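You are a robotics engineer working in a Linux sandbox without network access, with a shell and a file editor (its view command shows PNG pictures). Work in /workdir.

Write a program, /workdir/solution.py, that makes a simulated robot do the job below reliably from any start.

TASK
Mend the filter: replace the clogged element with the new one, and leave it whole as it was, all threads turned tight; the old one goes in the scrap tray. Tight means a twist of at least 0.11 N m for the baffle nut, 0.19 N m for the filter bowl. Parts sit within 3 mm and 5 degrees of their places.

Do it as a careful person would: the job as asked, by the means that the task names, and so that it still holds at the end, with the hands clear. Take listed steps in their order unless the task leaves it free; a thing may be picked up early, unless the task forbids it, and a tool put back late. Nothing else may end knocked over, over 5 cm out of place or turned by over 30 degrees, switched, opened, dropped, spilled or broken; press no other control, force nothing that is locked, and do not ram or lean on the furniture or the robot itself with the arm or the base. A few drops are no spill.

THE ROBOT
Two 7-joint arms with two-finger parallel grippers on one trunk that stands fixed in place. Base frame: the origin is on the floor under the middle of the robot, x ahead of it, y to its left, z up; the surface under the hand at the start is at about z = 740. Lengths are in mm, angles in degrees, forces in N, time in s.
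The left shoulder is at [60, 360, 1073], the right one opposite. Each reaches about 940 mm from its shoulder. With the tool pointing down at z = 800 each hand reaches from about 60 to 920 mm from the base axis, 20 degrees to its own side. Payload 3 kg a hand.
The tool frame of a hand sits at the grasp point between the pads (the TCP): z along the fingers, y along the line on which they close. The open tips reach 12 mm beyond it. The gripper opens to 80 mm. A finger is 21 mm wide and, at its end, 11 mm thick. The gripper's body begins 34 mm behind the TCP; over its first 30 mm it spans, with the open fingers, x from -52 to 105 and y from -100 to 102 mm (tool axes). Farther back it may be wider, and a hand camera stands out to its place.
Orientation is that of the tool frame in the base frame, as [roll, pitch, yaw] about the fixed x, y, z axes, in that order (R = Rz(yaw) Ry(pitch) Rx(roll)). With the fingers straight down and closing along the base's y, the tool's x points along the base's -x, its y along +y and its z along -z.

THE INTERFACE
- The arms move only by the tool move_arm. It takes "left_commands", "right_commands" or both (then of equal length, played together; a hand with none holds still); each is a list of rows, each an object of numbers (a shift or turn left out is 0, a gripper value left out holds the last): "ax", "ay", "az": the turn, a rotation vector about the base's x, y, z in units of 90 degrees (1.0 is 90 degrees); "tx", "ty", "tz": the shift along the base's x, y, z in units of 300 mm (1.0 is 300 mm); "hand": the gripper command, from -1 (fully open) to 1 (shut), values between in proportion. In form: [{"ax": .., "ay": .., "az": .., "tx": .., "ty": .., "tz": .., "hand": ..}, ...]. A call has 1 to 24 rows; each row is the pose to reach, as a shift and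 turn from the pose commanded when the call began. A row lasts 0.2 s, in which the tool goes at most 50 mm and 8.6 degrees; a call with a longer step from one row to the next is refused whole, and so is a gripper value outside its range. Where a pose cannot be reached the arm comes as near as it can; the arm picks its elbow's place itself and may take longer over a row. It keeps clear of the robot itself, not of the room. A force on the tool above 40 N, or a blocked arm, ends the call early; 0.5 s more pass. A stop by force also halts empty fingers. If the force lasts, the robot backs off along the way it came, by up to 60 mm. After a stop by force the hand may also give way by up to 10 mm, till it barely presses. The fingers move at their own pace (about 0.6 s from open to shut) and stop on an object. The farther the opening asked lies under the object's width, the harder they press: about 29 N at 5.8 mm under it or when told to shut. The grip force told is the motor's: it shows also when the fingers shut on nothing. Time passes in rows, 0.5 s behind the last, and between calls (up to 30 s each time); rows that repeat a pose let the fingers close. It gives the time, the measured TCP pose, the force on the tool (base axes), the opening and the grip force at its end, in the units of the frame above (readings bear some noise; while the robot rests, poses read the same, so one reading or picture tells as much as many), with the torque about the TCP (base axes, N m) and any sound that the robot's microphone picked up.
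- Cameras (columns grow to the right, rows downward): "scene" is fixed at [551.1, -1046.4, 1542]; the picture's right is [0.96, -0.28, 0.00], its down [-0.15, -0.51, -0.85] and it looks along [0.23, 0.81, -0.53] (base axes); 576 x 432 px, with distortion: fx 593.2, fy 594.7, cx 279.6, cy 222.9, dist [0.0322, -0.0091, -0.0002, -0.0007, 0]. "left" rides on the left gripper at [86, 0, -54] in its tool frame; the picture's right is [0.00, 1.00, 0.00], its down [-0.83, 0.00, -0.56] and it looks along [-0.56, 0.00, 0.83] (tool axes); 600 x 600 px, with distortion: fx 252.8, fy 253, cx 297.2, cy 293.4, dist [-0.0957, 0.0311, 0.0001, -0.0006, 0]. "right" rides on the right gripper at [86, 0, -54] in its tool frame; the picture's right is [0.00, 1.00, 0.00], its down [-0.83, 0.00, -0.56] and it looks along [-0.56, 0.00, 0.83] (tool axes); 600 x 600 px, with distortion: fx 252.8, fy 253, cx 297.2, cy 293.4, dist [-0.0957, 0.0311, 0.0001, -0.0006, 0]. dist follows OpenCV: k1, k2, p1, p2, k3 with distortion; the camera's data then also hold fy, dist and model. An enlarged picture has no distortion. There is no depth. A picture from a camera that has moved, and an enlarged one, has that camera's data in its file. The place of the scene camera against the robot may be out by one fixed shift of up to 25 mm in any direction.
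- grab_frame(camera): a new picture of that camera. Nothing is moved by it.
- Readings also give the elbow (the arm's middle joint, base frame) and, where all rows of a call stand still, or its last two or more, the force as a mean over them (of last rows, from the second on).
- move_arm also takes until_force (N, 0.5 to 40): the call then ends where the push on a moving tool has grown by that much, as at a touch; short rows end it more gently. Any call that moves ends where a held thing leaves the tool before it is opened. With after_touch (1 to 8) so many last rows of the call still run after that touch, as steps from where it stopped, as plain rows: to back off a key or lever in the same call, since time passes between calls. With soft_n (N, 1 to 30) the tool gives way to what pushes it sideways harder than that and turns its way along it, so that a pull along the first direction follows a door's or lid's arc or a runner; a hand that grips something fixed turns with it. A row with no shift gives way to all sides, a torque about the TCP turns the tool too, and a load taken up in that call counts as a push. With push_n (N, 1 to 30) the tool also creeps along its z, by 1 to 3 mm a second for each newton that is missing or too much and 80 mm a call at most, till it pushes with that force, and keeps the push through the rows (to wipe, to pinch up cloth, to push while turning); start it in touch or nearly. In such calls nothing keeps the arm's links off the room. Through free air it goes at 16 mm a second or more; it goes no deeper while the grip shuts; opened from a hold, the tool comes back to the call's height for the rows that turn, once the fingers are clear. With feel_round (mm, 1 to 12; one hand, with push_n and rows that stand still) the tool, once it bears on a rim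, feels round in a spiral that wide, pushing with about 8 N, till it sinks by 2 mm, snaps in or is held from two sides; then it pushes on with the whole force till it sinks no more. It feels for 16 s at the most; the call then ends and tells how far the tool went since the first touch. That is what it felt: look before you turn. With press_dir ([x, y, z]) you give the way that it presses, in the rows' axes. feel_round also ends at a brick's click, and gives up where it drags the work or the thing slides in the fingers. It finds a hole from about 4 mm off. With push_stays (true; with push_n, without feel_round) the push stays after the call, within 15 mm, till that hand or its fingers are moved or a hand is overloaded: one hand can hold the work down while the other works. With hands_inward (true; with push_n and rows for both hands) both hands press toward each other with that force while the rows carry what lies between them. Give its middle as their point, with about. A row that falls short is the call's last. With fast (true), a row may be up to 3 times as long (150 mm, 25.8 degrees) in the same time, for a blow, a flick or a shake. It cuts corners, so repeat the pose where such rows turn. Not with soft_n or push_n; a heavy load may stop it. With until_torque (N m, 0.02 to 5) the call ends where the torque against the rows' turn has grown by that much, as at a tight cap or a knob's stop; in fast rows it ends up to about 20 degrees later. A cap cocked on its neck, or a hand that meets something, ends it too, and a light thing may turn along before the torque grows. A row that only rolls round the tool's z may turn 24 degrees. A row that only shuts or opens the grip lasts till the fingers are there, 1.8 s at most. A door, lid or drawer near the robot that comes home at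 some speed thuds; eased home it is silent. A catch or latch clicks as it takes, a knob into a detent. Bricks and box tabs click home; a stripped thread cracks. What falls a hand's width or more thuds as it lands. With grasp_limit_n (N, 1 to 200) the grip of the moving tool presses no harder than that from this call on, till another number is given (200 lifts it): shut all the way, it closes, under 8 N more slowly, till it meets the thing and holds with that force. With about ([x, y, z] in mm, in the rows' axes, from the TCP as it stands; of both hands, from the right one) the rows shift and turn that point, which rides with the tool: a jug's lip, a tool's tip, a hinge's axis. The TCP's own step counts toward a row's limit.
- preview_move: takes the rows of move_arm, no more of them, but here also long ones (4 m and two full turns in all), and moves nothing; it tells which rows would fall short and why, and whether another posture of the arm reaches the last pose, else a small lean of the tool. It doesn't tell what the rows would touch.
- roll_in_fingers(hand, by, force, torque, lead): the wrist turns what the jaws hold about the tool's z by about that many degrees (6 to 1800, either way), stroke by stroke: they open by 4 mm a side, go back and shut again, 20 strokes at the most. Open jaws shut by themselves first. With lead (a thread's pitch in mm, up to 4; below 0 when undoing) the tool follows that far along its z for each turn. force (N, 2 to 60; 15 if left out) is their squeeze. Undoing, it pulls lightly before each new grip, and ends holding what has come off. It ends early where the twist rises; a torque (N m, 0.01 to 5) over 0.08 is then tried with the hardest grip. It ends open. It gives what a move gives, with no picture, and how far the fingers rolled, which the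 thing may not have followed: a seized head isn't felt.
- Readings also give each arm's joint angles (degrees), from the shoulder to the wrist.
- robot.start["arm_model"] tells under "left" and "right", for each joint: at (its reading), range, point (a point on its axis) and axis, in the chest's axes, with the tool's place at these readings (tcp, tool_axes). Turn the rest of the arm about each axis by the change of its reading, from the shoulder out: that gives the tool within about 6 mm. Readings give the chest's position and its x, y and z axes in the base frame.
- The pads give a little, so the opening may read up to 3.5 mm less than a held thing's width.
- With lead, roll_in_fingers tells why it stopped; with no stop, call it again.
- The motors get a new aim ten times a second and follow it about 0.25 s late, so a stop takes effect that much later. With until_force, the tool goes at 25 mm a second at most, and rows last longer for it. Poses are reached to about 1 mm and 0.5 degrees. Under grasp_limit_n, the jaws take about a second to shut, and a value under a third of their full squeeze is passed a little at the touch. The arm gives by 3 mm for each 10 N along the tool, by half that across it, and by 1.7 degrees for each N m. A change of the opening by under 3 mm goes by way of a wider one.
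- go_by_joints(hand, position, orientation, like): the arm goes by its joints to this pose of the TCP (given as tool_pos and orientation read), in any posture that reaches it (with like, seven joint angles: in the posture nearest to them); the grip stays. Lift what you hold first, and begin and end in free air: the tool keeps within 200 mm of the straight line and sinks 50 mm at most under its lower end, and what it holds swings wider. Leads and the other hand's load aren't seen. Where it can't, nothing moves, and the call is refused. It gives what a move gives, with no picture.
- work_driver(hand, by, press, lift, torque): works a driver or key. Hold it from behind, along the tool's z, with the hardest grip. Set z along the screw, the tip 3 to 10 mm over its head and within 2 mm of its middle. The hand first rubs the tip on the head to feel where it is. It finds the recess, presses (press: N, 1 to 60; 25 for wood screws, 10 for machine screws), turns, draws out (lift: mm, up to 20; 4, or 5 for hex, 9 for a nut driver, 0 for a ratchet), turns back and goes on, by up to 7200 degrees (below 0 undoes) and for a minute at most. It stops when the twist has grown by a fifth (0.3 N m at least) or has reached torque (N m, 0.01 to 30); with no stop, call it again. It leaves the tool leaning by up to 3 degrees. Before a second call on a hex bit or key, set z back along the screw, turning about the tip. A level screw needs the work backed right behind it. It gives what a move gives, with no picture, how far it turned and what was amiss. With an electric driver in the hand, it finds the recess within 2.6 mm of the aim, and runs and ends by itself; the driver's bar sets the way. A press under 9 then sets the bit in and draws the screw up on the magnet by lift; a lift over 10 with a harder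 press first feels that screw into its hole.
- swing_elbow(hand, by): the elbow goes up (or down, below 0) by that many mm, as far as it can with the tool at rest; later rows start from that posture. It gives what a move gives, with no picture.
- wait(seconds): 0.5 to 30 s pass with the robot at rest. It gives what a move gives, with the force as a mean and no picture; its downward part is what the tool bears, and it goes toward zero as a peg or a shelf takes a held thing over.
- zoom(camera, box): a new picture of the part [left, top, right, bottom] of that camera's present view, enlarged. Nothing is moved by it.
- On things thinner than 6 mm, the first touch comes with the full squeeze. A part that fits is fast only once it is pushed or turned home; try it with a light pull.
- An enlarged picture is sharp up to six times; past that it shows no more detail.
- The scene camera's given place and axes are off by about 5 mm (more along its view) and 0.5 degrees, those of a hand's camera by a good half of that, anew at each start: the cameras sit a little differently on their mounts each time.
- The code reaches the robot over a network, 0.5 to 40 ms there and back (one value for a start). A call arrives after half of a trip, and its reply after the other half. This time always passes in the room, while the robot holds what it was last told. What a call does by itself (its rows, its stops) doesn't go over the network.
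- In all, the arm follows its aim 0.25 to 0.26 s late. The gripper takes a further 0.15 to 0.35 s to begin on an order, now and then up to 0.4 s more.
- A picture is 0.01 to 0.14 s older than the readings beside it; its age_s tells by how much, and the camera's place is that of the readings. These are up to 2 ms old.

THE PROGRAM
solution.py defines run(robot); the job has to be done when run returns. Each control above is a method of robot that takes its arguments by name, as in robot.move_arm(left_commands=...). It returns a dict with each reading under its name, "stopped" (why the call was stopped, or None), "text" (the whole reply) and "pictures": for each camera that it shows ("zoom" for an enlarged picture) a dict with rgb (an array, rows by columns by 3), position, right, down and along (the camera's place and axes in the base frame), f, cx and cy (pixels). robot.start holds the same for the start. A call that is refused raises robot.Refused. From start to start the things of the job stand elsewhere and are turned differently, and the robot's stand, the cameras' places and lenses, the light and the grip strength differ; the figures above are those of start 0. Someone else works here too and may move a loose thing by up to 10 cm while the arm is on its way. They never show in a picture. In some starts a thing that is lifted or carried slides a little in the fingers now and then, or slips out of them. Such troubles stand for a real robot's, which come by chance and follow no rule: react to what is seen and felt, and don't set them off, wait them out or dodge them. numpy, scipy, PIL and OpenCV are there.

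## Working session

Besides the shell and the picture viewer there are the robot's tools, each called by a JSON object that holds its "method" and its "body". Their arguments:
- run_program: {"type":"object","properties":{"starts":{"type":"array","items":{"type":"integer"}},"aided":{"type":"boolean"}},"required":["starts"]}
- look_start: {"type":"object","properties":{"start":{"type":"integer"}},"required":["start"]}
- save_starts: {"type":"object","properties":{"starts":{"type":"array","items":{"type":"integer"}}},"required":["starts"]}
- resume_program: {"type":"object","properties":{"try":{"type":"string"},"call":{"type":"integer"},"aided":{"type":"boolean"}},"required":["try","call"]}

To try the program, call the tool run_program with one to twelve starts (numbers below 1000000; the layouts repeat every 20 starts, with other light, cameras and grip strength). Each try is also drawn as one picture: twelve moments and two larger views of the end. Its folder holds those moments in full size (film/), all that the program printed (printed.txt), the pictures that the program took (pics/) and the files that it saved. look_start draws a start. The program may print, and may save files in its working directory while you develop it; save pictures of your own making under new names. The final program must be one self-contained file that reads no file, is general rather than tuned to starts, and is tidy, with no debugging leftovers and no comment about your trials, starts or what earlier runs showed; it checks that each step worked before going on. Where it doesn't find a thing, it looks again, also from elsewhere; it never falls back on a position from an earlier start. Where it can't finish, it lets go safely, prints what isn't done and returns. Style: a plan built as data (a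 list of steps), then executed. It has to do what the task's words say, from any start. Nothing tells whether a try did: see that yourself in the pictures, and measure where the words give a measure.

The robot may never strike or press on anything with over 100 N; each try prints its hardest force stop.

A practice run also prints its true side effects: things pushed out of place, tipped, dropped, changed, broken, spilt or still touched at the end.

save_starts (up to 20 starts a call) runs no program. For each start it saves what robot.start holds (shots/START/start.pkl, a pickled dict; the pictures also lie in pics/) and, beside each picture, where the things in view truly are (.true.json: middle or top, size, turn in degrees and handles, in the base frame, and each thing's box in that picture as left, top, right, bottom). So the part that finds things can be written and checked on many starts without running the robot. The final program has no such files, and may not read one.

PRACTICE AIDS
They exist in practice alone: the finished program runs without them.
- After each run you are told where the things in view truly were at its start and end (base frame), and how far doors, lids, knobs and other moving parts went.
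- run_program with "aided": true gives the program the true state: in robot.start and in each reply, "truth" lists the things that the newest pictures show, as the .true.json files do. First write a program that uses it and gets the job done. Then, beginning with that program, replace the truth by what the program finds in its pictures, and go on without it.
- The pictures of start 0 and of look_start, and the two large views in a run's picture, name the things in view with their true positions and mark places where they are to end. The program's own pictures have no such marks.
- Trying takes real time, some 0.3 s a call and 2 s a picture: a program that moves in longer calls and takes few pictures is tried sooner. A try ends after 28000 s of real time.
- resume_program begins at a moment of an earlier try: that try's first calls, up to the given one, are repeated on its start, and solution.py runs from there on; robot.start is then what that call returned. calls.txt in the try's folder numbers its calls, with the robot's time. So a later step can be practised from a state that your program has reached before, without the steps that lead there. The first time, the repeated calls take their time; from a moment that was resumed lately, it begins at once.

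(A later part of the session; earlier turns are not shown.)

{"method": "run_program", "body": {"starts": [242,243,244,245,246,247,248,249,250,251,252,253], "aided": true}}

```text
start 242: the program ran to its end; ended at 608 s after 361 calls; force stops 0; side effects: none; picture: runs/024_start242/film.png
truly, at the start (base frame, mm): new element middle [818.0, -172.0, 756.0], turned -26.0 degrees; baffle nut middle [765.0, 0.0, 856.0], turned -90.0 degrees; filter bowl middle [765.0, 0.0, 852.0], turned -90.0 degrees; clogged element middle [765.0, 0.0, 832.0], turned -90.0 degrees; scrap tray top [805.0, 220.0, 744.0], turned -90.0 degrees; scrap tray middle [805.0, 220.0, 757.0], turned -90.0 degrees
truly, at the end (base frame, mm): new element middle [766.0, 0.0, 832.0], turned -17.0 degrees; baffle nut middle [765.0, 0.0, 856.0], turned 12.0 degrees; filter bowl middle [765.0, 0.0, 852.0], turned 60.0 degrees; clogged element middle [806.0, 219.0, 760.0], turned -18.0 degrees; scrap tray top [805.0, 220.0, 744.0], turned -90.0 degrees; scrap tray middle [805.0, 220.0, 757.0], turned -90.0 degrees
set the filter bowl aside: the filter bowl slipped out of the fingers
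The filter is mended.

start 243: the program ran to its end; ended at 980 s after 551 calls; force stops 0; side effects: none; picture: runs/024_start243/film.png
truly, at the start (base frame, mm): new element middle [767.0, -306.0, 756.0], turned -76.0 degrees; baffle nut middle [765.0, -150.0, 856.0], turned -90.0 degrees; filter bowl middle [765.0, -150.0, 852.0], turned -90.0 degrees; clogged element middle [765.0, -150.0, 832.0], turned -90.0 degrees; scrap tray top [805.0, 70.0, 744.0], turned -90.0 degrees; scrap tray middle [805.0, 70.0, 757.0], turned -90.0 degrees
truly, at the end (base frame, mm): new element middle [765.0, -150.0, 832.0], turned -56.0 degrees; baffle nut middle [765.0, -150.0, 856.0], turned 24.0 degrees; filter bowl middle [765.0, -150.0, 852.0], turned -150.0 degrees; clogged element middle [804.0, 69.0, 760.0], turned -140.0 degrees; scrap tray top [805.0, 70.0, 744.0], turned -90.0 degrees
set the filter bowl aside: the filter bowl slipped out of the fingers
set the baffle nut aside: the baffle nut slipped out of the fingers
set the baffle nut aside: the baffle nut lies where no hand can take it
set the baffle nut aside: the baffle nut lies where no hand can take it
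set the baffle nut aside: the baffle nut lies where no hand can take it
set the baffle nut aside: the baffle nut lies where no hand can take it
The filter is mended.

start 244: the program ran to its end; ended at 554 s after 329 calls; force stops 0; side effects: none; picture: runs/024_start244/film.png
truly, at the start (base frame, mm): new element middle [795.0, -237.0, 756.0], turned -141.0 degrees; baffle nut middle [765.0, 50.0, 856.0], turned -90.0 degrees; filter bowl middle [765.0, 50.0, 852.0], turned -90.0 degrees; clogged element middle [765.0, 50.0, 832.0], turned -90.0 degrees; scrap tray top [805.0, 270.0, 744.0], turned -90.0 degrees
truly, at the end (base frame, mm): new element middle [765.0, 50.0, 832.0], turned -162.0 degrees; baffle nut middle [765.0, 50.0, 856.0], turned 13.0 degrees; filter bowl middle [765.0, 50.0, 852.0], turned 134.0 degrees; clogged element middle [805.0, 270.0, 760.0], turned -20.0 degrees; scrap tray top [805.0, 270.0, 744.0], turned -90.0 degrees; scrap tray middle [805.0, 270.0, 757.0], turned -90.0 degrees
put the filter bowl on: the filter bowl slipped out of the fingers
The filter is mended.

start 245: the program ran to its end; ended at 527 s after 307 calls; force stops 0; side effects: none; picture: runs/024_start245/film.png
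truly, at the start (base frame, mm): new element middle [774.0, -250.0, 756.0], turned -71.0 degrees; baffle nut middle [765.0, -100.0, 856.0], turned -90.0 degrees; filter bowl middle [765.0, -100.0, 852.0], turned -90.0 degrees; clogged element middle [765.0, -100.0, 832.0], turned -90.0 degrees; scrap tray top [805.0, 120.0, 744.0], turned -90.0 degrees
truly, at the end (base frame, mm): new element middle [766.0, -100.0, 832.0], turned -71.0 degrees; baffle nut middle [765.0, -100.0, 856.0], turned -172.0 degrees; filter bowl middle [765.0, -100.0, 852.0], turned 141.0 degrees; clogged element middle [807.0, 122.0, 760.0], turned -50.0 degrees; scrap tray top [805.0, 120.0, 744.0], turned -90.0 degrees
set the baffle nut aside: the baffle nut slipped out of the fingers
The filter is mended.

start 246: the program ran to its end; ended at 514 s after 301 calls; force stops 0; side effects: none; picture: runs/024_start246/film.png
truly, at the start (base frame, mm): new element middle [731.0, -219.0, 756.0], turned -64.0 degrees; baffle nut middle [765.0, 0.0, 856.0], turned -90.0 degrees; filter bowl middle [765.0, 0.0, 852.0], turned -90.0 degrees; clogged element middle [765.0, 0.0, 832.0], turned -90.0 degrees; scrap tray top [805.0, 220.0, 744.0], turned -90.0 degrees
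truly, at the end (base frame, mm): new element middle [764.0, 0.0, 832.0], turned -54.0 degrees; baffle nut middle [765.0, 0.0, 856.0], turned 152.0 degrees; filter bowl middle [765.0, 0.0, 852.0], turned 135.0 degrees; clogged element middle [805.0, 217.0, 760.0], turned -19.0 degrees; scrap tray top [805.0, 220.0, 744.0], turned -90.0 degrees; scrap tray middle [805.0, 220.0, 757.0], turned -90.0 degrees
set the baffle nut aside: the baffle nut slipped out of the fingers
The filter is mended.

start 247: the program ran to its end; ended at 508 s after 297 calls; force stops 0; side effects: none; picture: runs/024_start247/film.png
truly, at the start (base frame, mm): new element middle [663.0, 48.0, 756.0], turned 0.0 degrees; baffle nut middle [765.0, 0.0, 856.0], turned -90.0 degrees; filter bowl middle [765.0, 0.0, 852.0], turned -90.0 degrees; clogged element middle [765.0, 0.0, 832.0], turned -90.0 degrees; scrap tray top [805.0, 220.0, 744.0], turned -90.0 degrees
truly, at the end (base frame, mm): new element middle [765.0, -1.0, 832.0], turned 60.0 degrees; baffle nut middle [765.0, 0.0, 856.0], turned 112.0 degrees; filter bowl middle [765.0, 0.0, 852.0], turned 135.0 degrees; clogged element middle [803.0, 218.0, 760.0], turned -17.0 degrees; scrap tray top [805.0, 220.0, 744.0], turned -90.0 degrees; scrap tray middle [805.0, 220.0, 757.0], turned -90.0 degrees
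set the baffle nut aside: the baffle nut slipped out of the fingers
The filter is mended.

start 248: the program ran to its end; ended at 572 s after 338 calls; force stops 0; side effects: none; picture: runs/024_start248/film.png
truly, at the start (base frame, mm): new element middle [773.0, -197.0, 756.0], turned -153.0 degrees; baffle nut middle [765.0, 0.0, 856.0], turned -90.0 degrees; filter bowl middle [765.0, 0.0, 852.0], turned -90.0 degrees; clogged element middle [765.0, 0.0, 832.0], turned -90.0 degrees; scrap tray top [805.0, 220.0, 744.0], turned -90.0 degrees
truly, at the end (base frame, mm): new element middle [765.0, 0.0, 832.0], turned -26.0 degrees; baffle nut middle [765.0, 0.0, 856.0], turned -169.0 degrees; filter bowl middle [765.0, 0.0, 852.0], turned 134.0 degrees; clogged element middle [805.0, 218.0, 760.0], turned -19.0 degrees; scrap tray top [805.0, 220.0, 744.0], turned -90.0 degrees; scrap tray middle [805.0, 220.0, 757.0], turned -90.0 degrees
put the new element on the stem: the new element slipped out of the fingers
The filter is mended.

start 249: the program ran to its end; ended at 620 s after 372 calls; force stops 0; side effects: none; picture: runs/024_start249/film.png
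truly, at the start (base frame, mm): new element middle [767.0, -259.0, 756.0], turned -118.0 degrees; baffle nut middle [765.0, -150.0, 856.0], turned -90.0 degrees; filter bowl middle [765.0, -150.0, 852.0], turned -90.0 degrees; clogged element middle [765.0, -150.0, 832.0], turned -90.0 degrees; scrap tray top [805.0, 70.0, 744.0], turned -90.0 degrees
truly, at the end (base frame, mm): new element middle [765.0, -150.0, 832.0], turned -9.0 degrees; baffle nut middle [765.0, -150.0, 856.0], turned 1.0 degrees; filter bowl middle [765.0, -150.0, 852.0], turned 38.0 degrees; clogged element middle [805.0, 70.0, 760.0], turned -141.0 degrees; scrap tray top [805.0, 70.0, 744.0], turned -90.0 degrees
put the baffle nut on: the baffle nut slipped out of the fingers
put the baffle nut on: the baffle nut slipped out of the fingers
The filter is mended.

start 250: the program ran to its end; ended at 542 s after 317 calls; force stops 0; side effects: none; picture: runs/024_start250/film.png
truly, at the start (base frame, mm): new element middle [834.0, -226.0, 756.0], turned -20.0 degrees; baffle nut middle [765.0, -50.0, 856.0], turned -90.0 degrees; filter bowl middle [765.0, -50.0, 852.0], turned -90.0 degrees; clogged element middle [765.0, -50.0, 832.0], turned -90.0 degrees; scrap tray top [805.0, 170.0, 744.0], turned -90.0 degrees
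truly, at the end (base frame, mm): new element middle [765.0, -49.0, 832.0], turned -99.0 degrees; baffle nut middle [765.0, -50.0, 856.0], turned 150.0 degrees; filter bowl middle [765.0, -50.0, 852.0], turned 137.0 degrees; clogged element middle [809.0, 166.0, 760.0], turned -58.0 degrees; scrap tray top [805.0, 170.0, 744.0], turned -90.0 degrees
The filter is mended.

start 251: the program ran to its end; ended at 636 s after 381 calls; force stops 0; side effects: none; picture: runs/024_start251/film.png
truly, at the start (base frame, mm): new element middle [725.0, -232.0, 756.0], turned -131.0 degrees; baffle nut middle [765.0, -50.0, 856.0], turned -90.0 degrees; filter bowl middle [765.0, -50.0, 852.0], turned -90.0 degrees; clogged element middle [765.0, -50.0, 832.0], turned -90.0 degrees; scrap tray top [805.0, 170.0, 744.0], turned -90.0 degrees; scrap tray middle [805.0, 170.0, 757.0], turned -90.0 degrees
truly, at the end (base frame, mm): new element middle [766.0, -50.0, 832.0], turned -99.0 degrees; baffle nut middle [765.0, -50.0, 856.0], turned 121.0 degrees; filter bowl middle [765.0, -50.0, 852.0], turned -62.0 degrees; clogged element middle [804.0, 171.0, 760.0], turned -60.0 degrees; scrap tray top [805.0, 170.0, 744.0], turned -90.0 degrees
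put the filter bowl on: the filter bowl slipped out of the fingers
put the filter bowl on: the filter bowl slipped out of the fingers
The filter is mended.

start 252: the program ran to its end; ended at 575 s after 337 calls; force stops 0; side effects: none; picture: runs/024_start252/film.png
truly, at the start (base frame, mm): new element middle [794.0, -94.0, 756.0], turned -88.0 degrees; baffle nut middle [765.0, 50.0, 856.0], turned -90.0 degrees; filter bowl middle [765.0, 50.0, 852.0], turned -90.0 degrees; clogged element middle [765.0, 50.0, 832.0], turned -90.0 degrees; scrap tray top [805.0, 270.0, 744.0], turned -90.0 degrees
truly, at the end (base frame, mm): new element middle [765.0, 50.0, 832.0], turned -118.0 degrees; baffle nut middle [765.0, 50.0, 856.0], turned -96.0 degrees; filter bowl middle [765.0, 50.0, 852.0], turned -16.0 degrees; clogged element middle [808.0, 270.0, 760.0], turned -16.0 degrees; scrap tray top [805.0, 270.0, 744.0], turned -90.0 degrees; scrap tray middle [805.0, 270.0, 757.0], turned -90.0 degrees
set the filter bowl aside: the filter bowl slipped out of the fingers
set the filter bowl aside: the filter bowl slipped out of the fingers
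put the baffle nut on: the baffle nut slipped out of the fingers
The filter is mended.

start 253: the program ran to its end; ended at 579 s after 331 calls; force stops 0; side effects: af old was dropped, not set down; picture: runs/024_start253/film.png
truly, at the start (base frame, mm): new element middle [708.0, -184.0, 756.0], turned 170.0 degrees; baffle nut middle [765.0, -150.0, 856.0], turned -90.0 degrees; filter bowl middle [765.0, -150.0, 852.0], turned -90.0 degrees; clogged element middle [765.0, -150.0, 832.0], turned -90.0 degrees; scrap tray top [805.0, 70.0, 744.0], turned -90.0 degrees; scrap tray middle [805.0, 70.0, 757.0], turned -90.0 degrees
truly, at the end (base frame, mm): new element middle [765.0, -150.0, 832.0], turned -134.0 degrees; baffle nut middle [765.0, -150.0, 856.0], turned 25.0 degrees; filter bowl middle [765.0, -150.0, 852.0], turned -55.0 degrees; clogged element middle [804.0, 61.0, 760.0], turned -138.0 degrees; scrap tray top [805.0, 70.0, 744.0], turned -90.0 degrees
set the filter bowl aside: the filter bowl slipped out of the fingers
put the clogged element in the scrap tray: the clogged element slipped out of the fingers
The filter is mended.
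```

```bash
cd /workdir; ls dev; wc -l dev/p*.py; cat dev/build.sh; cat dev/p1.py
```

```text
base.py
build.sh
cfg.py
data.py
e1.py
e2.py
e3.py
e4.py
e5.py
e6.py
edit.py
lint.py
log.py
moves.py
p1.py
p2.py
p3.py
p4.py
pic.py
plan.py
plan2.py
plan3.py
reg.py
s.sh
sheet.py
slips.py
stats.py
t1.py
t2.py
t3.py
tq.py
tv.py
x0.py
x1.py
x2.py
x3.py
x4.py
  207 dev/p1.py
  380 dev/p2.py
  236 dev/p3.py
  783 dev/p4.py
    7 dev/pic.py
   31 dev/plan.py
   39 dev/plan2.py
   23 dev/plan3.py
 1706 total
#!/bin/sh
# build.sh final | dev [extra]
cd /workdir
cat dev/p1.py dev/p2.py dev/p3.py dev/p4.py > solution.py
[ "$1" = dev ] && cat dev/log.py $2 >> solution.py
python3 -m py_compile solution.py && rm -rf __pycache__ && wc -l solution.py
"""Change the element of an air filter that is bolted, bowl up, to a service stand.

Lengths are in mm, angles in degrees, forces in N and twists in N m. A round part's pose is the
middle of its foot and the unit vector of its axis. PLAN, at the end, lists the steps of the job.
"""
from collections import namedtuple
from contextlib import suppress
from dataclasses import dataclass
from functools import lru_cache
from itertools import chain, product

import cv2
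import numpy as np
from scipy.ndimage import binary_dilation
from scipy.optimize import least_squares
from scipy.spatial.transform import Rotation

# ----------------------------------------------------------------------------- the things

BENCH = 740.0
UP = np.array([0.0, 0.0, 1.0])

Pose = namedtuple("Pose", "foot axis")
Thread = namedtuple("Thread", "pitch length least aim")


@dataclass(frozen=True)
class Part:
    name: str
    colour: str
    drums: tuple  # (radius, from, to) along the axis, from the foot
    bore: float  # radius of the hole that shows in the end faces
    width: float  # where the pads take it
    grip: float  # height of the pads' middle over the foot
    seat: float  # height of the foot over the bench when fitted
    mouth: float  # height over the bench that the foot must clear to come off
    rests: tuple  # (angle of the axis from upright, height of the foot) when left on a flat
    steady: float  # the angle from upright from which it is sure to right itself
    thread: Thread = None

    @property
    def height(self):
        return self.drums[-1][2]

    @property
    def radius(self):
        return self.drums[0][0]

    @property
    def perch(self):
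        """Height of the foot over the bench when put on the filter, before any screwing."""
        return self.seat + (self.thread.length if self.thread else 0)

    @property
    def opening(self):
        return round(self.width + 20)

    @property
    def thinnest(self):
        """The least that the opening reads while the part is between the pads."""
        return min(self.width, self.height) - 4.5

    @property
    def middle(self):
        """Height of the middle of what is not see-through."""
        return self.drums[0][2] / 2 if self.height > 50 else self.height / 2


TUBE = dict(drums=((11.4, 0, 32),), bore=6.6, width=23, grip=20.5, seat=76, mouth=118,
            rests=((0, 0), (90, 11.5)), steady=16)
OLD = Part("clogged element", "brown", **TUBE)
NEW = Part("new element", "white", **TUBE)
NUT = Part("baffle nut", "black", ((16, 0, 2.5), (12.8, 2.5, 16)), bore=3.5, width=26, grip=13,
           seat=108, mouth=118, rests=((0, 0), (102.5, 16.1), (180, 16)), steady=40,
           thread=Thread(pitch=1.0, length=6.0, least=0.11, aim=0.22))
BOWL = Part("filter bowl", "black", ((23.2, 0, 20), (21, 20, 73), (5.3, 88, 92), (3.6, 92, 100)),
            bore=0, width=42, grip=65.5, seat=62, mouth=124, rests=((0, 0), (92.5, 24.2)), steady=8,
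            thread=Thread(pitch=1.5, length=4.5, least=0.19, aim=0.3))

SCREWS = np.array([[-35, -50, 0], [-35, 50, 0], [35, 50, 0], [35, -50, 0]], float)
SCREW_TOP = 11.4
PLATE, HEAD, PORTS = (45, 60, 8), (33, 26, 62), (11, 52, 54)  # half length, half width, height
TRAY, TRAY_FLOOR = (45, 60, 35), 4.0
BOARD_WIDTH, BOARD_FACE, BOARD_LEAN = 420, 297, 27


class Trouble(Exception):
    """A step did not work."""


class Slip(Exception):
    """A carried part has left the fingers, above xy."""

    def __init__(self, part, xy):
        super().__init__(f"the {part.name} slipped out of the fingers")
        self.part, self.xy = part, xy


# ----------------------------------------------------------------------------- geometry

def unit(v):
    return v / (np.linalg.norm(v, axis=-1, keepdims=True) + 1e-12)


def turn(axis, degrees):
    return Rotation.from_rotvec(np.multiply.outer(degrees, axis), degrees=True)


def wrap(degrees):
    return (degrees + 180) % 360 - 180


def angle_between(a, b):
    return np.degrees(np.arccos(np.clip(np.dot(unit(a), unit(b)), -1, 1)))


def heading(v):
    return np.degrees(np.arctan2(v[..., 1], v[..., 0]))


def direction(tip, toward):
    """The unit vector that leans from upright by tip, toward that heading."""
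    tip, toward = np.broadcast_arrays(np.radians(tip), np.radians(toward))
    return np.stack([np.sin(tip) * np.cos(toward), np.sin(tip) * np.sin(toward), np.cos(tip)], -1)


def is_lying(pose):
    return abs(pose.axis[2]) < 0.9


def middle_of(part, pose):
    return pose.foot + part.middle * pose.axis


def end_for_end(part, pose):
    return Pose(pose.foot + part.height * pose.axis, -pose.axis)


class Box:
    def __init__(self, centre, half, rotation=Rotation.identity()):
        self.centre, self.half = np.array(centre, float), np.array(half, float)
        self.axes = rotation.as_matrix()

    @classmethod
    def standing(cls, xy, size, yaw):
        return cls([*xy[:2], BENCH + size[2] / 2], [size[0], size[1], size[2] / 2], turn(UP, yaw))

    @classmethod
    def between(cls, low, high):
        return cls(np.add(low, high) / 2, np.abs(np.subtract(high, low)) / 2)

    def distance(self, points):
        out = np.abs((points - self.centre) @ self.axes) - self.half
        return np.linalg.norm(np.maximum(out, 0), axis=-1) + np.minimum(out.max(-1), 0)

    def covers(self, xy, inset=0):
        """For an upright box: whether that place lies under it, by so much or more."""
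        return (np.abs((xy - self.centre[:2]) @ self.axes[:2, :2]) < self.half[:2] - inset).all(-1)

    def skin(self, spacing=1e9):
        """Points on the surface; by default just the corners."""
        ticks = [np.linspace(-1, 1, int(np.ceil(2 * h / spacing)) + 1) for h in self.half]
        grid = np.array(list(product(*ticks)))
        return self.centre + (grid[np.abs(grid).max(1) == 1] * self.half) @ self.axes.T


class Drum:
    def __init__(self, pose, radius, low, high):
        self.centre = pose.foot + pose.axis * (low + high) / 2
        self.axis, self.radius, self.half = pose.axis, radius, (high - low) / 2

    def distance(self, points):
        rel = points - self.centre
        along = rel @ self.axis
        across = np.linalg.norm(rel - along[..., None] * self.axis, axis=-1) - self.radius
        along = np.abs(along) - self.half
        outside = np.hypot(np.maximum(along, 0), np.maximum(across, 0))
        return outside + np.minimum(np.maximum(along, across), 0)

    def skin(self, spacing=1e9):
        side = unit(np.cross(self.axis, [0.3, 0.9, 0.1]))
        ring = turn(self.axis, np.arange(0, 360, 30)).apply(side) * self.radius
        levels = np.linspace(-self.half, self.half, int(np.ceil(2 * self.half / spacing)) + 1)
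        return np.concatenate([self.centre + ring + self.axis * h for h in levels])


def solids(part, pose, margin=0):
    return [Drum(pose, radius + margin, low - margin, high + margin) for radius, low, high in part.drums]


def has_room(part, pose, obstacles):
    """For one pose or many: whether the part could be there without standing in something else."""
    return np.all([body.distance(drum.centre) > min(drum.radius, drum.half) - 9
                   for body, drum in product(obstacles, solids(part, pose))], axis=0)


def stand_solids(xy, yaw):
    foot = Pose(np.array([*xy, BENCH]), UP)
    return ([Box.standing(xy, size, yaw) for size in (PLATE, HEAD, PORTS)]
            + [Drum(foot, 20, 62, 76), Drum(foot, 5.5, 76, 118)])


def tray_solids(xy, yaw):
    (a, b, height), spin = TRAY, turn(UP, yaw)
    walls = [((side * (a - 3), 0, 0), (3, b, height)) for side in (-1, 1)]
    walls += [((0, side * (b - 3), 0), (a, 3, height)) for side in (-1, 1)]
    return [Box.standing(xy + spin.apply(offset)[:2], size, yaw) for offset, size in walls]
```

```bash
cd /workdir; cat dev/p2.py
```

```text
# ----------------------------------------------------------------------------- seeing

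# The edge scores from which a picture counts as showing a part, and as showing it beyond doubt.
LIKELY, SURE = 0.42, 0.55
# From above, the edges of an upright nut include those of one that is upside down.
UPSIDE_DOWN_DOUBT = 0.05


class View:
    """An enlarged, and so undistorted, picture.

    mount corrects the camera's given place and axes; grey is how that camera shows the bench.
    """

    def __init__(self, picture, mount=np.zeros(6), grey=np.zeros(3)):
        given = np.array([picture[name] for name in ("right", "down", "along")])
        self.picture, self.grey = picture, np.float32(grey)
        self.eye = picture["position"] + mount[:3] @ given
        self.axes = Rotation.from_rotvec(mount[3:], degrees=True).as_matrix().T @ given
        self.f, self.centre = picture["f"], np.array([picture["cx"], picture["cy"]])
        self.blurs = {}

    def project(self, points):
        local = (points - self.eye) @ self.axes.T
        return self.centre + self.f * local[..., :2] / np.maximum(local[..., 2:], 1.0)

    def sigma_for(self, mm, pose):
        """The blur, in half pixels, that matches so many mm at that pose's distance."""
        return max(0.8, round(2 * mm * self.f / np.linalg.norm(pose.foot[0] - self.eye)) / 2)

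    def tones(self, sigma):
        """The colours, blurred, as logs of their ratio to the bench's."""
        if sigma not in self.blurs:
            logs = np.log(self.picture["rgb"].astype(np.float32) + 12) - self.grey
            self.blurs[sigma] = cv2.GaussianBlur(logs, (0, 0), sigma)
        return self.blurs[sigma]

    def cover(self, bodies, margin=3):
        """1 where the picture is free of these bodies, else 0."""
        free = np.ones(self.picture["rgb"].shape[:2], np.uint8)
        for body in bodies:
            corners = np.clip(self.project(body.skin()), -1e4, 1e4).astype(np.int32)
            cv2.fillConvexPoly(free, cv2.convexHull(corners), 0)
        return cv2.erode(free, np.ones((2 * margin + 1,) * 2, np.uint8)).astype(np.float32)


def best(fits):
    """Of (score, finding), the one with the highest score."""
    return max(fits, key=lambda fit: fit[0], default=(0, None))


def sample(image, pixels):
    pixels = pixels.astype(np.float32)
    return cv2.remap(image, pixels[..., 0], pixels[..., 1], cv2.INTER_LINEAR)


class Chart:
    """A level grid of points; a view drawn on it shows that plane as seen from straight above."""

    def __init__(self, centre, half, step, z):
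        self.step = step
        ticks = [c + step * np.arange(-round(h / step), round(h / step) + 1)
                 for c, h in zip(centre, half)]
        self.points = np.stack(np.broadcast_arrays(ticks[0][:, None], ticks[1][None], z), -1)

    def draw(self, view, hidden=(), sigma=0.6):
        """The view's tones on the grid, and where they are in sight."""
        pixels = view.project(self.points)
        return sample(view.tones(sigma), pixels), sample(view.cover(hidden), pixels) > 0.99

    def blur(self, image, mm, weight):
        weight = weight.astype(np.float32)
        smooth = [cv2.GaussianBlur(x, (0, 0), mm / self.step) for x in (image * weight, weight)]
        return smooth[0] / (smooth[1] + 1e-3)

    def peak(self, image):
        return self.points.reshape(-1, 3)[image.argmax()]

    def patches(self, mask, least):
        """The connected patches of at least that area, each as points, the largest first."""
        count, labels, stats, _ = cv2.connectedComponentsWithStats(mask.astype(np.uint8))
        order = sorted(range(1, count), key=lambda i: -stats[i, cv2.CC_STAT_AREA])
        return [self.points[labels == i][:, :2] for i in order
                if stats[i, cv2.CC_STAT_AREA] * self.step ** 2 >= least]


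def bench_chart(step=2.0, z=BENCH):
    return Chart((820, 0), (320, 720), step, z)


def hue(tones, colour):
    r, g, b = np.moveaxis(tones, -1, 0)
    if colour == "blue":
        return b - r > 0.6
    if colour == "green":
        return g - np.maximum(r, b) > 0.25
    if colour == "red":
        return (r - g > 0.8) & (g - b < 0.3 * (r - g))
    if colour == "brown":
        return (r - g > 0.3) & (g - b > 0.3 * (r - g)) & (g - b < 1.3 * (r - g))
    if colour == "brass":
        return (g - b > 0.25) & (g - b > r - g) & (r > g)
    return np.ptp(tones, axis=-1) < 0.3


def rectangle(points):
    """Middle, half sizes (short side first) and yaw of the least rectangle round the points."""
    centre, (a, b), yaw = cv2.minAreaRect(points.astype(np.float32))
    if a > b:
        a, b, yaw = b, a, yaw + 90
    return np.array(centre), np.array([a, b]) / 2, (yaw + 90) % 180 - 90


def find_board(chart, drawings):
    """The leaning instruction board, by the dark-to-bright step along its foot."""
    steps = []
    for tones, seen in drawings:
        grey = tones.mean(-1)
        step = np.minimum(np.roll(grey, -3, 0), np.roll(grey, -6, 0)) - np.roll(grey, 2, 0)
        valid = np.roll(seen, -6, 0) & np.roll(seen, 2, 0) & (chart.points[..., 0] > chart.points[..., 0].mean())
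        valid &= np.roll(grey, -3, 0) > 0
        steps.append(np.clip(step / 0.3, 0, 1) * valid)
    steps = np.max(steps, axis=0).astype(np.float32)
    steps[-8:] = 0
    reach = int(BOARD_WIDTH / 2 / chart.step)
    fits = []
    for yaw in np.arange(-40, 41, 1.0):
        line = np.zeros((2 * reach + 1,) * 2, np.float32)
        along = np.arange(-reach, reach + 1)
        line[np.rint(reach - along * np.sin(np.radians(yaw))).astype(int),
             np.rint(reach + along * np.cos(np.radians(yaw))).astype(int)] += 1 / len(along)
        score = cv2.filter2D(steps, -1, line, borderType=cv2.BORDER_CONSTANT)
        fits.append((score.max(), (chart.peak(score), yaw)))
    score, (foot, yaw) = best(fits)
    if score < 0.35:
        return []
    rotation = turn(UP, yaw) * turn([0, 1, 0], BOARD_LEAN)
    return [Box(foot + rotation.apply([30, 0, BOARD_FACE / 2]),
                [30, BOARD_WIDTH / 2 + 15, BOARD_FACE / 2], rotation)]


def find_binders(chart, drawings):
    """A tall box over each big green patch."""
    green = np.any([hue(tones, "green") & seen for tones, seen in drawings], axis=0)
    return [Box.standing(centre, (*half + 10, 330), yaw)
            for centre, half, yaw in map(rectangle, chart.patches(green, 2500))]


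def find_bench(chart, drawings):
    """Two opposite corners of the bench top, which is the widest stretch of even grey."""
    even = []
    for tones, seen in drawings:
        grey = tones.mean(-1)
        slope = np.hypot(*np.gradient(cv2.GaussianBlur(grey, (0, 0), 1), chart.step))
        even.append(seen & hue(tones, "plain") & (np.abs(grey) < 0.4) & (slope < 0.012))
    even = cv2.erode(np.any(even, axis=0).astype(np.uint8), np.ones((5, 5), np.uint8))
    for top in chart.patches(even, 1e5):
        return top.min(0), top.max(0)
    raise Trouble("the bench is not in sight")


def find_tray(view, hidden):
    """The tray's middle and yaw, from the outline that its red rim and foot make together."""
    chart = bench_chart(1.5, BENCH + TRAY[2])
    tones, seen = chart.draw(view, hidden)
    patches = chart.patches(hue(tones, "red") & seen, 6000)
    if not patches:
        return None
    hull = cv2.convexHull(patches[0].astype(np.float32))[:, 0]
    ways = direction(90, np.arange(0, 360, 10))[:, :2]
    extent = (hull @ ways.T).max(0)

    def misfit(guess):
        corners = Box.standing(guess[:2], np.subtract(TRAY, (8, 8, 0)), guess[2]).skin()
        stretch = (BENCH + TRAY[2] - view.eye[2]) / (corners[:, 2:] - view.eye[2])
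        return ((view.eye + (corners - view.eye) * stretch)[:, :2] @ ways.T).max(0) + 5 - extent

    centre, _, yaw = rectangle(hull)
    fit = min((least_squares(misfit, [*centre, yaw + d]) for d in (0, 90)), key=lambda f: f.cost)
    return (fit.x[:2], fit.x[2]) if np.abs(fit.fun).max() < 8 else None


def screw_match(view, chart):
    """How like a screw head (a bright ring round a dark socket) each place of the chart looks."""
    red = np.exp(chart.draw(view)[0][..., 0])
    reach = round(6 / chart.step)
    radius = np.hypot(*np.mgrid[-reach:reach + 1, -reach:reach + 1]) * chart.step
    ring = cv2.GaussianBlur(((radius > 2.5) & (radius < 5)).astype(np.float32), (0, 0), 0.3 / chart.step)
    return np.pad(cv2.matchTemplate(red, ring, cv2.TM_CCOEFF_NORMED), reach), red


def find_screw_pattern(view, xy):
    """The stand's middle and yaw near xy, by at least three of its four screws."""
    chart = Chart(xy, (110, 110), 0.5, BENCH + SCREW_TOP)
    match = cv2.dilate(screw_match(view, chart)[0], np.ones((7, 7), np.uint8))
    fits = []
    for yaw in np.arange(-90, 90, 1.5):
        shifts = np.rint(turn(UP, yaw).apply(SCREWS)[:, :2] / chart.step).astype(int)
        layers = np.array([np.roll(match, -shift, (0, 1)) for shift in shifts])
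        score = (layers.sum(0) - 0.8 * layers.min(0)) / 3.2
        fits.append((score.max(), (chart.peak(score)[:2], yaw)))
    score, stand = best(fits)
    return stand if score > 0.6 else None


def find_screws(view, xy, yaw):
    """(screw, pixel) for each screw of the stand that shows clearly."""
    found = []
    for screw in SCREWS:
        chart = Chart(xy + turn(UP, yaw).apply(screw)[:2], (15, 15), 0.2, BENCH + SCREW_TOP)
        match, red = screw_match(view, chart)
        if match.max() < 0.75:
            continue
        spot = chart.peak(match)
        for _ in range(3):
            radius = np.linalg.norm(chart.points - spot, axis=-1)
            bright, dark = np.median(red[(radius > 3.2) & (radius < 4)]), np.median(red[radius < 1.5])
            socket = np.clip(2 * (bright - red) / max(bright - dark, 1) - 0.5, 0, 1) * (radius < 3.5)
            spot = np.average(chart.points.reshape(-1, 3), axis=0, weights=socket.ravel() + 1e-9)
        found.append((screw, view.project(spot)))
    return found


def solve_mount(sightings, xy, yaw):
    """Camera mount and stand together, from (picture, screw, pixel) seen from several sides."""
    def misfit(guess):
        place, spin = np.array([*guess[6:8], BENCH + SCREW_TOP + guess[8]]), turn(UP, guess[9])
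        errors = [View(picture, guess[:6]).project(place + spin.apply(screw)) - pixel
                  for picture, screw, pixel in sightings]
        return np.r_[np.concatenate(errors) / 0.5, guess[:3] / 2.5, guess[3:6] / 0.25, guess[8] / 0.5]

    fit = least_squares(misfit, np.r_[np.zeros(6), xy, 0, yaw], loss="soft_l1")
    return fit.x[:6], fit.x[6:8], fit.x[9], 0.5 * np.median(np.abs(fit.fun[:2 * len(sightings)]))


def outline(part, pose, eye):
    """Points on the part's edges for many poses at once, their tangents, and which are in sight."""
    foot, axis = pose.foot[:, None], pose.axis[:, None]
    level = ((eye - foot) * axis).sum(-1)
    toward = eye - foot - level[..., None] * axis
    away, toward = np.linalg.norm(toward, axis=-1), unit(toward)
    aside = np.cross(axis, toward)
    rows = []

    def add(radius, angle, height, round_edge, shows=True):
        rows.append(np.broadcast_arrays(radius, angle + 0 * level, height, round_edge, shows))

    for radius, low, high in part.drums:
        graze = np.arccos(np.minimum(radius / away, 1))
        arc = np.linspace(-1, 1, int(np.clip(2 * radius, 10, 28)))[None] * 0.97
        add(radius, arc * np.where(level > high, np.pi, graze), high, 1)
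        add(radius, arc * np.where(level < low, np.pi, graze), low, 1)
        heights = np.linspace(low, high, int(np.clip((high - low) / 3, 1, 10)) + 2)[None, 1:-1]
        for side in (-1, 1):
            add(radius, side * graze, heights, 0, away > radius)
    if part.bore:
        add(part.bore, np.linspace(-3, 3, 16)[None], np.where(level > 0, part.height, 0), 1,
            (level > part.height) | (level < 0))
    radius, angle, height, round_edge, shows = (np.concatenate(c, 1) for c in zip(*rows))
    x, y = radius * np.cos(angle), radius * np.sin(angle)
    for size, low, high in part.drums[:2] if part is NUT else part.drums[:1]:
        rise = np.where(np.abs(level - height) < 1e-6, 1e-6, level - height)
        enter, leave = np.sort(np.clip([(low - height) / rise, (high - height) / rise], 0, 1), 0)
        nearest = np.clip((x * (x - away) + y * y) / ((away - x) ** 2 + y * y), enter, leave)
        inside = np.hypot(x + (away - x) * nearest, y * (1 - nearest)) < size - 0.3
        shows = shows & ~(inside & (leave - enter > 1e-3))
    points = foot + x[..., None] * toward + y[..., None] * aside + height[..., None] * axis
    around = unit(x[..., None] * aside - y[..., None] * toward)
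    return points, np.where(round_edge[..., None] > 0, around, axis), shows


def edge_score(view, part, pose, sigma):
    """For many poses: the share (0 to 1) of the part's edges along which the picture has one."""
    points, tangents, shows = outline(part, pose, view.eye)
    pixels = view.project(points)
    normals = unit(view.project(points + tangents) - pixels)[..., ::-1] * [sigma, -sigma]
    tones = view.tones(sigma)
    step = np.linalg.norm(sample(tones, pixels + normals) - sample(tones, pixels - normals), axis=-1)
    framed = ((pixels > 2 * sigma) & (pixels < np.array(tones.shape[1::-1]) - 2 * sigma - 1)).all(-1)
    return (step / (step + 0.1) * (shows & framed)).sum(1) / np.maximum(shows.sum(1), 1)


def refine(view, part, make_pose, guess, step, crowd=120):
    """Search round the guess, from blurred to sharp, for the pose that fits the picture's edges."""
    rng = np.random.default_rng(0)
    mean, cov = np.array(guess, float), np.diag([0.7 * step, 0.7 * step, 8.0]) ** 2
    for mm in np.geomspace(step / 2, 0.2, 4 + round(2 * step)):
        tries = np.vstack([mean, rng.multivariate_normal(mean, cov, crowd)])
        poses = make_pose(tries)
        scores = edge_score(view, part, poses, view.sigma_for(mm, poses))
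        elite = tries[np.argsort(-scores)[:crowd // 12]]
        mean, cov = elite[:crowd // 40].mean(0), 1.5 * np.cov(elite.T) + 0.05 * cov
    pose = make_pose(mean[None])
    score = edge_score(view, part, pose, view.sigma_for(0.2, pose))[0]
    return score, Pose(pose.foot[0], pose.axis[0])


def fit_resting(view, part, xy, spread, floor_at, obstacles):
    """(score, pose) for each way the part may rest, its thick end's middle within spread of xy."""
    for tip, height in part.rests:
        def make_pose(rows):
            axis = direction(tip, rows[:, 2])
            feet = np.c_[rows[:, :2] - part.middle * axis[:, :2], floor_at(rows[:, :2]) + height]
            return Pose(feet, axis)

        lying = 0 < tip < 180
        step = 3 if lying else 1.5
        ticks = np.arange(-spread, spread + 1, step)
        headings = np.arange(0, 180 if tip == 90 else 360, 12) if lying else [0]
        grid = np.array(list(product(xy[0] + ticks, xy[1] + ticks, headings)))
        poses = make_pose(grid)
        scores = edge_score(view, part, poses, view.sigma_for(step / 2, poses))
        scores *= has_room(part, poses, obstacles)
        for _ in range(3):
            guess = grid[scores.argmax()]
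            score, pose = refine(view, part, make_pose, guess, step)
            if has_room(part, pose, obstacles):
                yield score - UPSIDE_DOWN_DOUBT * (tip == 180), pose
            if lying:
                scores[np.abs(wrap(grid[:, 2] - guess[2])) < 40] = 0
            else:
                scores[np.linalg.norm(grid - guess, axis=1) < 4] = 0


def fit_on_axis(view, part, xy, low, high):
    """(score, pose) of the part upright within a mm or so of xy, its foot between two heights."""
    foot = np.array([*xy, (low + high) / 2])
    for step, span, sigma in ((1.0, (high - low) / 2, 3.0), (0.4, 2.0, 2.0)):
        play = np.arange(-1.2, 1.3, 0.4) if step < 1 else (-1, 0, 1)
        shifts = np.array(list(product(play, play, np.arange(-span, span + 0.1, step))))
        feet = [*xy, foot[2]] + shifts
        scores = edge_score(view, part, Pose(feet, np.tile(UP, (len(feet), 1))), sigma)
        scores -= 0.005 * np.square(shifts[:, :2]).sum(1)
        foot = feet[scores.argmax()]
    return scores.max(), Pose(foot, UP)


def shows_colour(view, part, pose):
    def tones_on(drums):
        return view.tones(1.0)[view.cover(drums, 0) == 0]

    drums = solids(part, pose)
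    if part is BOWL:
        drain, drums = tones_on(drums[2:]), drums[:1]
        behind_wall = angle_between(pose.axis, view.eye - pose.foot) > 110
        if not behind_wall and hue(drain, "brass").sum() <= 0.1 * len(drain):
            return False
    tones = tones_on(drums)
    dark = tones.mean(-1) < -0.5
    if part.colour == "brown":
        return hue(tones, "brown").sum() > 0.4 * len(tones)
    return (hue(tones, "plain") & (dark == (part.colour == "black"))).sum() > 0.12 * len(tones)


def likely_spots(view, colour, hidden):
    """Where a small thing of that colour may lie on the bench, the likeliest first."""
    chart = bench_chart(2.0, BENCH + (22 if colour == "white" else 12))
    tones, seen = chart.draw(view, hidden)
    grey, plain = tones.mean(-1), hue(tones, "plain")
    if colour == "brown":
        strength, least = chart.blur(hue(tones, "brown"), 7, seen), 0.3
    elif colour == "black":
        dark = plain & (grey - chart.blur(grey, 40, seen & (grey > -0.5)) < -0.55)
        strength, least = chart.blur(dark, 9, seen) - chart.blur(dark, 30, seen), 0.2
    else:
        grey = np.where(plain, np.maximum(grey, -0.4), -0.2)
        bright = np.maximum(grey - chart.blur(grey, 18, seen), 0)
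        strength, least = chart.blur(bright, 6, seen) - chart.blur(bright, 18, seen), 0.025
    strength = np.where(seen, strength, 0).astype(np.float32)
    peaks = (strength > least) & (strength == cv2.dilate(strength, np.ones((17, 17), np.uint8)))
    return list(chart.points[peaks][np.argsort(-strength[peaks]), :2])


def is_bare(view, xy, hidden):
    """Whether nothing with a sharp edge shows on the bench round xy."""
    chart = Chart(xy, (40, 40), 1.0, BENCH)
    tones, seen = chart.draw(view, hidden, 1.0)
    slope = np.linalg.norm(np.gradient(tones, axis=(0, 1)), axis=(0, 3))
    return ((slope > 0.08) & seen).sum() < 40
```

```bash
cd /workdir; cat dev/p3.py
```

```text
# ----------------------------------------------------------------------------- the hands
# A stance is [x, y, z, yaw, lean]: the tool points down at that place, turned by yaw about the
# upright and by lean about its closing line. A hold is a part's pose in the tool's frame.

PAD = np.array([0.0, 0.0, 3.5])
CAMERA = np.array([86.0, 0.0, -54.0])
CAMERA_AXES = np.array([[0, 1, 0], [-0.83, 0, -0.56], [-0.56, 0, 0.83]])
FOREARM = 62
WRIST_PLAY = 150
MOST_LEAN = 50
RELEASE = 12


def attitude(stance):
    return turn(UP, stance[..., 3]) * turn([0, 1, 0], 180 + stance[..., 4])


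def raised(stance, mm):
    return stance + np.multiply.outer(mm, [0, 0, 1, 0, 0])


def carried(hold, stance):
    rotation = attitude(stance)
    return Pose(stance[:3] + rotation.apply(hold.foot), rotation.apply(hold.axis))


def hold_of(pose, stance):
    back = attitude(stance).inv()
    return Pose(back.apply(pose.foot - stance[:3]), back.apply(pose.axis))


def slant_of(hold):
    return np.degrees(np.arctan2(hold.axis[0], -hold.axis[2]))


def stance_for(in_tool, place, yaw, lean):
    """The stance at each yaw that brings a point of the tool's frame to the place."""
    stance = np.stack(np.broadcast_arrays(*place, yaw, lean), -1)
    stance[..., :3] -= attitude(stance).apply(in_tool)
    return stance


def spaced(path, step, twist):
    """The way along the path, from after its start, in stances at most step and twist apart."""
    change = np.diff(path, axis=0)
    rows = np.maximum(np.linalg.norm(change[:, :3], axis=1) / step,
                      np.linalg.norm(change[:, 3:], axis=1) / twist)
    gone = np.r_[0, np.cumsum(rows + 1e-9)]
    marks = np.linspace(0, gone[-1], int(np.ceil(gone[-1])) + 1)[1:]
    return np.stack([np.interp(marks, gone, column) for column in np.transpose(path)], -1)


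def fingers(gap):
    """The fingers and the gripper's face, as boxes (from, to) in the tool's frame."""
    return [((-24, -103, -60), (24, 103, -34))] + [
        box for side in (-1, 1) for box in (
            ((-10, side * gap / 2, -8), (10, side * (gap / 2 + 15), 12)),
            ((-11, side * (gap / 2 + 6), -34), (11, side * (gap / 2 + 26), -8)))]


@lru_cache(maxsize=None)
def hand_skin(gap):
    """Points on the gripper, its camera and the wrist, in the tool's frame."""
    boxes = fingers(gap) + [((-32, -103, -112), (32, 103, -34)), ((-53, -17, -82), (-28, 17, -44)),
                            ((30, -16, -84), (111, 16, -48))]
    tool = Pose(np.zeros(3), UP)
    bodies = [Box.between(*box) for box in boxes] + [Drum(tool, 90, -160, -115), Drum(tool, 70, -280, -160)]
    bulge = 55 * direction(*np.mgrid[15:106:15, 0:360:15]).reshape(-1, 3)
    return np.concatenate([body.skin(14) for body in bodies] + [bulge + [0, y, -81] for y in (-55, 55)])


class Hand:
    """One arm: it keeps count of the pose that it was last told, which all rows start from."""

    def __init__(self, robot, name, side):
        self.robot, self.name, self.side = robot, name, side
        self.shoulder = robot.start["chest position"] + np.array([60.0, 360 * side, 0])
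        self.lens = robot.start["pictures"][name]
        self.mount, self.grey = np.zeros(6), np.zeros(3)
        self.filter_axis = self.part = self.hold = None
        self.reply = robot.start
        self.adopt_measured(-side * 45)

    def reading(self, name):
        return np.array(self.reply[f"{self.name}_{name}"])

    def measured(self):
        return self.reading("tool_pos"), Rotation.from_euler("xyz", self.reading("orientation"), degrees=True)

    def adopt_measured(self, yaw_near):
        self.point, self.rotation = self.measured()
        closing, along = self.rotation.apply([[0, 1, 0], [0, 0, 1]])
        yaw = yaw_near + wrap(heading(closing) - 90 - yaw_near)
        lean = np.degrees(np.arctan2(-along @ direction(90, yaw), -along[2]))
        self.stance = np.array([*self.point, yaw, lean])

    def middle_yaw(self, place):
        """The yaw at which the wrist stands in the middle of its range."""
        return heading(place[..., :2] - self.shoulder[:2]) - 45 * self.side

    def unwrap(self, place, yaw):
        return self.middle_yaw(place) + wrap(yaw - self.middle_yaw(place))

    def wrist(self, stance):
        """The wrist's middle: behind the tool, and off its axis on the shoulder's side."""
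        along = attitude(stance).apply([0, 0, 1])
        behind = stance[..., :3] - 207 * along
        return behind + 88 * unit(np.cross(along, np.cross(self.shoulder - behind, along)))

    def spare_reach(self, stance):
        return 712 - np.linalg.norm(self.wrist(stance) - self.shoulder, axis=-1)

    def clearance(self, stances, skin, obstacles):
        """How near the skin and the forearm come, at each stance, to the obstacles and the bench."""
        points = stances[:, None, :3] + skin @ attitude(stances).as_matrix().transpose(0, 2, 1)
        wrist = self.wrist(stances)[:, None]
        forearm = wrist + unit(self.shoulder - wrist) * [[0], [60], [120]]
        points = np.concatenate([points, forearm], 1)
        girth = np.r_[np.zeros(len(skin)), 3 * [FOREARM]]
        nearest = np.full(len(stances), np.inf)
        for body in obstacles:
            nearest = np.minimum(nearest, (body.distance(points) - girth).min(1))
        return nearest, (points[..., 2] - girth).min(1) - BENCH

    def drawn_in(self, stances, spare=3):
        """The stances, moved toward the shoulder as far as the arm's reach asks."""
        stances = np.array(stances, float)
        for _ in range(5):
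            short = np.maximum(spare - self.spare_reach(stances), 0)
            stances[..., :2] += short[..., None] * unit(self.shoulder[:2] - stances[..., :2])
        return stances

    def rows(self, path):
        rows, last = [], np.zeros(3)
        for stance in path:
            spin = (attitude(stance) * self.rotation.inv()).as_rotvec(degrees=True)
            last = min((spin + 360 * k * unit(spin) for k in (0, -1, 1)),
                       key=lambda option: np.linalg.norm(option - last))
            values = np.r_[(stance[:3] - self.point) / 300, last / 90].tolist()
            rows.append(dict(zip(("tx", "ty", "tz", "ax", "ay", "az"), values)))
        return rows

    def can_reach(self, stances):
        """Whether the arm can go through these stances, from where it is."""
        rows = self.rows(np.vstack([spaced(leg, 400, 60) for leg in zip([self.stance, *stances], stances)]))
        reply = self.robot.preview_move(**{f"{self.name}_commands": rows[:24]})
        return f"{self.name} hand would fall short" not in reply

    def send(self, rows, **options):
        self.reply = self.robot.move_arm(**{f"{self.name}_commands": rows}, **options)

    def follow(self, path, **options):
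        """Go through the stances. True if a stop that the options ask for cut the way short."""
        for first in range(0, len(path), 24):
            leg = path[first:first + 24]
            self.send(self.rows(leg), **options)
            point, rotation = self.measured()
            lag = (rotation * attitude(leg).inv()).magnitude() * 100 + np.linalg.norm(point - leg[:, :3], axis=1)
            astray = lag[-1] > 12
            if self.reply["stopped"] or astray or "push_n" in options:
                self.adopt_measured(leg[lag.argmin(), 3])
            else:
                self.stance, self.point, self.rotation = leg[-1], leg[-1, :3], attitude(leg[-1])
            self.check_load()
            if self.reply["stopped"] and options:
                return True
            if (self.reply["stopped"] or astray) and not options:
                raise Trouble(f"the {self.name} hand was held up on its way")
        return False

    def move(self, stance, step=40, twist=8, **options):
        return self.follow(spaced([self.stance, stance], step, twist), **options)

    def roll(self, stance, **options):
        """Turn to the stance about the upright tool's own axis, which allows longer rows."""
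        return self.move(stance, 0.9, 21, **options)

    def settle(self, stance):
        """Come to rest at the stance, taking out what the count of the pose has drifted."""
        self.move(stance, 15)
        for _ in range(3):
            point, rotation = self.measured()
            error = rotation * self.rotation.inv()
            if np.abs(point - self.point).max() < 0.45 and np.degrees(error.magnitude()) < 0.4:
                break
            self.point = self.point + 0.6 * (point - self.point)
            self.rotation = Rotation.from_rotvec(0.6 * error.as_rotvec()) * self.rotation
            self.follow(np.array([stance, stance]))

    def open(self, gap):
        self.part = self.hold = None
        self.send([{"hand": 1 - min(gap, 80) / 40}])

    def let_go(self):
        self.open(self.reading("finger_gap") + RELEASE)

    def shut_on(self, part):
        self.send([{"hand": 1}])
        if self.reading("finger_gap") < part.thinnest:
            raise Trouble(f"the fingers did not close on the {part.name}")

    def check_load(self):
        if self.part and self.reading("finger_gap") < self.part.thinnest:
            slip = Slip(self.part, self.load_pose().foot[:2])
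            self.part = self.hold = None
            raise slip

    def load_pose(self):
        point, rotation = self.measured()
        return Pose(point + rotation.apply(self.hold.foot), rotation.apply(self.hold.axis))

    def view(self, target=None, radius=None):
        """The camera's whole view, or the part of it that shows so much round the target."""
        middle, half = np.array([300, 300]), 300
        if target is not None:
            point, rotation = self.measured()
            local = CAMERA_AXES @ (rotation.inv().apply(target - point) - CAMERA)
            scale = self.lens["f"] / max(local[2], 1)
            half = int(np.clip(scale * radius, 50, 300))
            middle = np.clip([self.lens["cx"], self.lens["cy"]] + scale * local[:2], half, 600 - half)
        box = [int(edge) for edge in (*middle - half, *middle + half)]
        return View(self.robot.zoom(camera=self.name, box=box)["pictures"]["zoom"], self.mount, self.grey)

    def blinkers(self):
        """What of the hand and its load stands in its own camera's way."""
        point, rotation = self.measured()
        boxes = [Box.between(*box) for box in fingers(self.reading("finger_gap"))]
        own = [Box(point + rotation.apply(box.centre), box.half + 2, rotation) for box in boxes]
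        return own + (solids(self.part, self.load_pose(), 4) if self.part else [])

    def skin(self):
        """Points on the hand and its load, in the tool's frame."""
        load = solids(self.part, self.hold) if self.part else []
        gap = round(self.reading("finger_gap").item())
        return np.concatenate([hand_skin(gap)] + [drum.skin(10) for drum in load])
```

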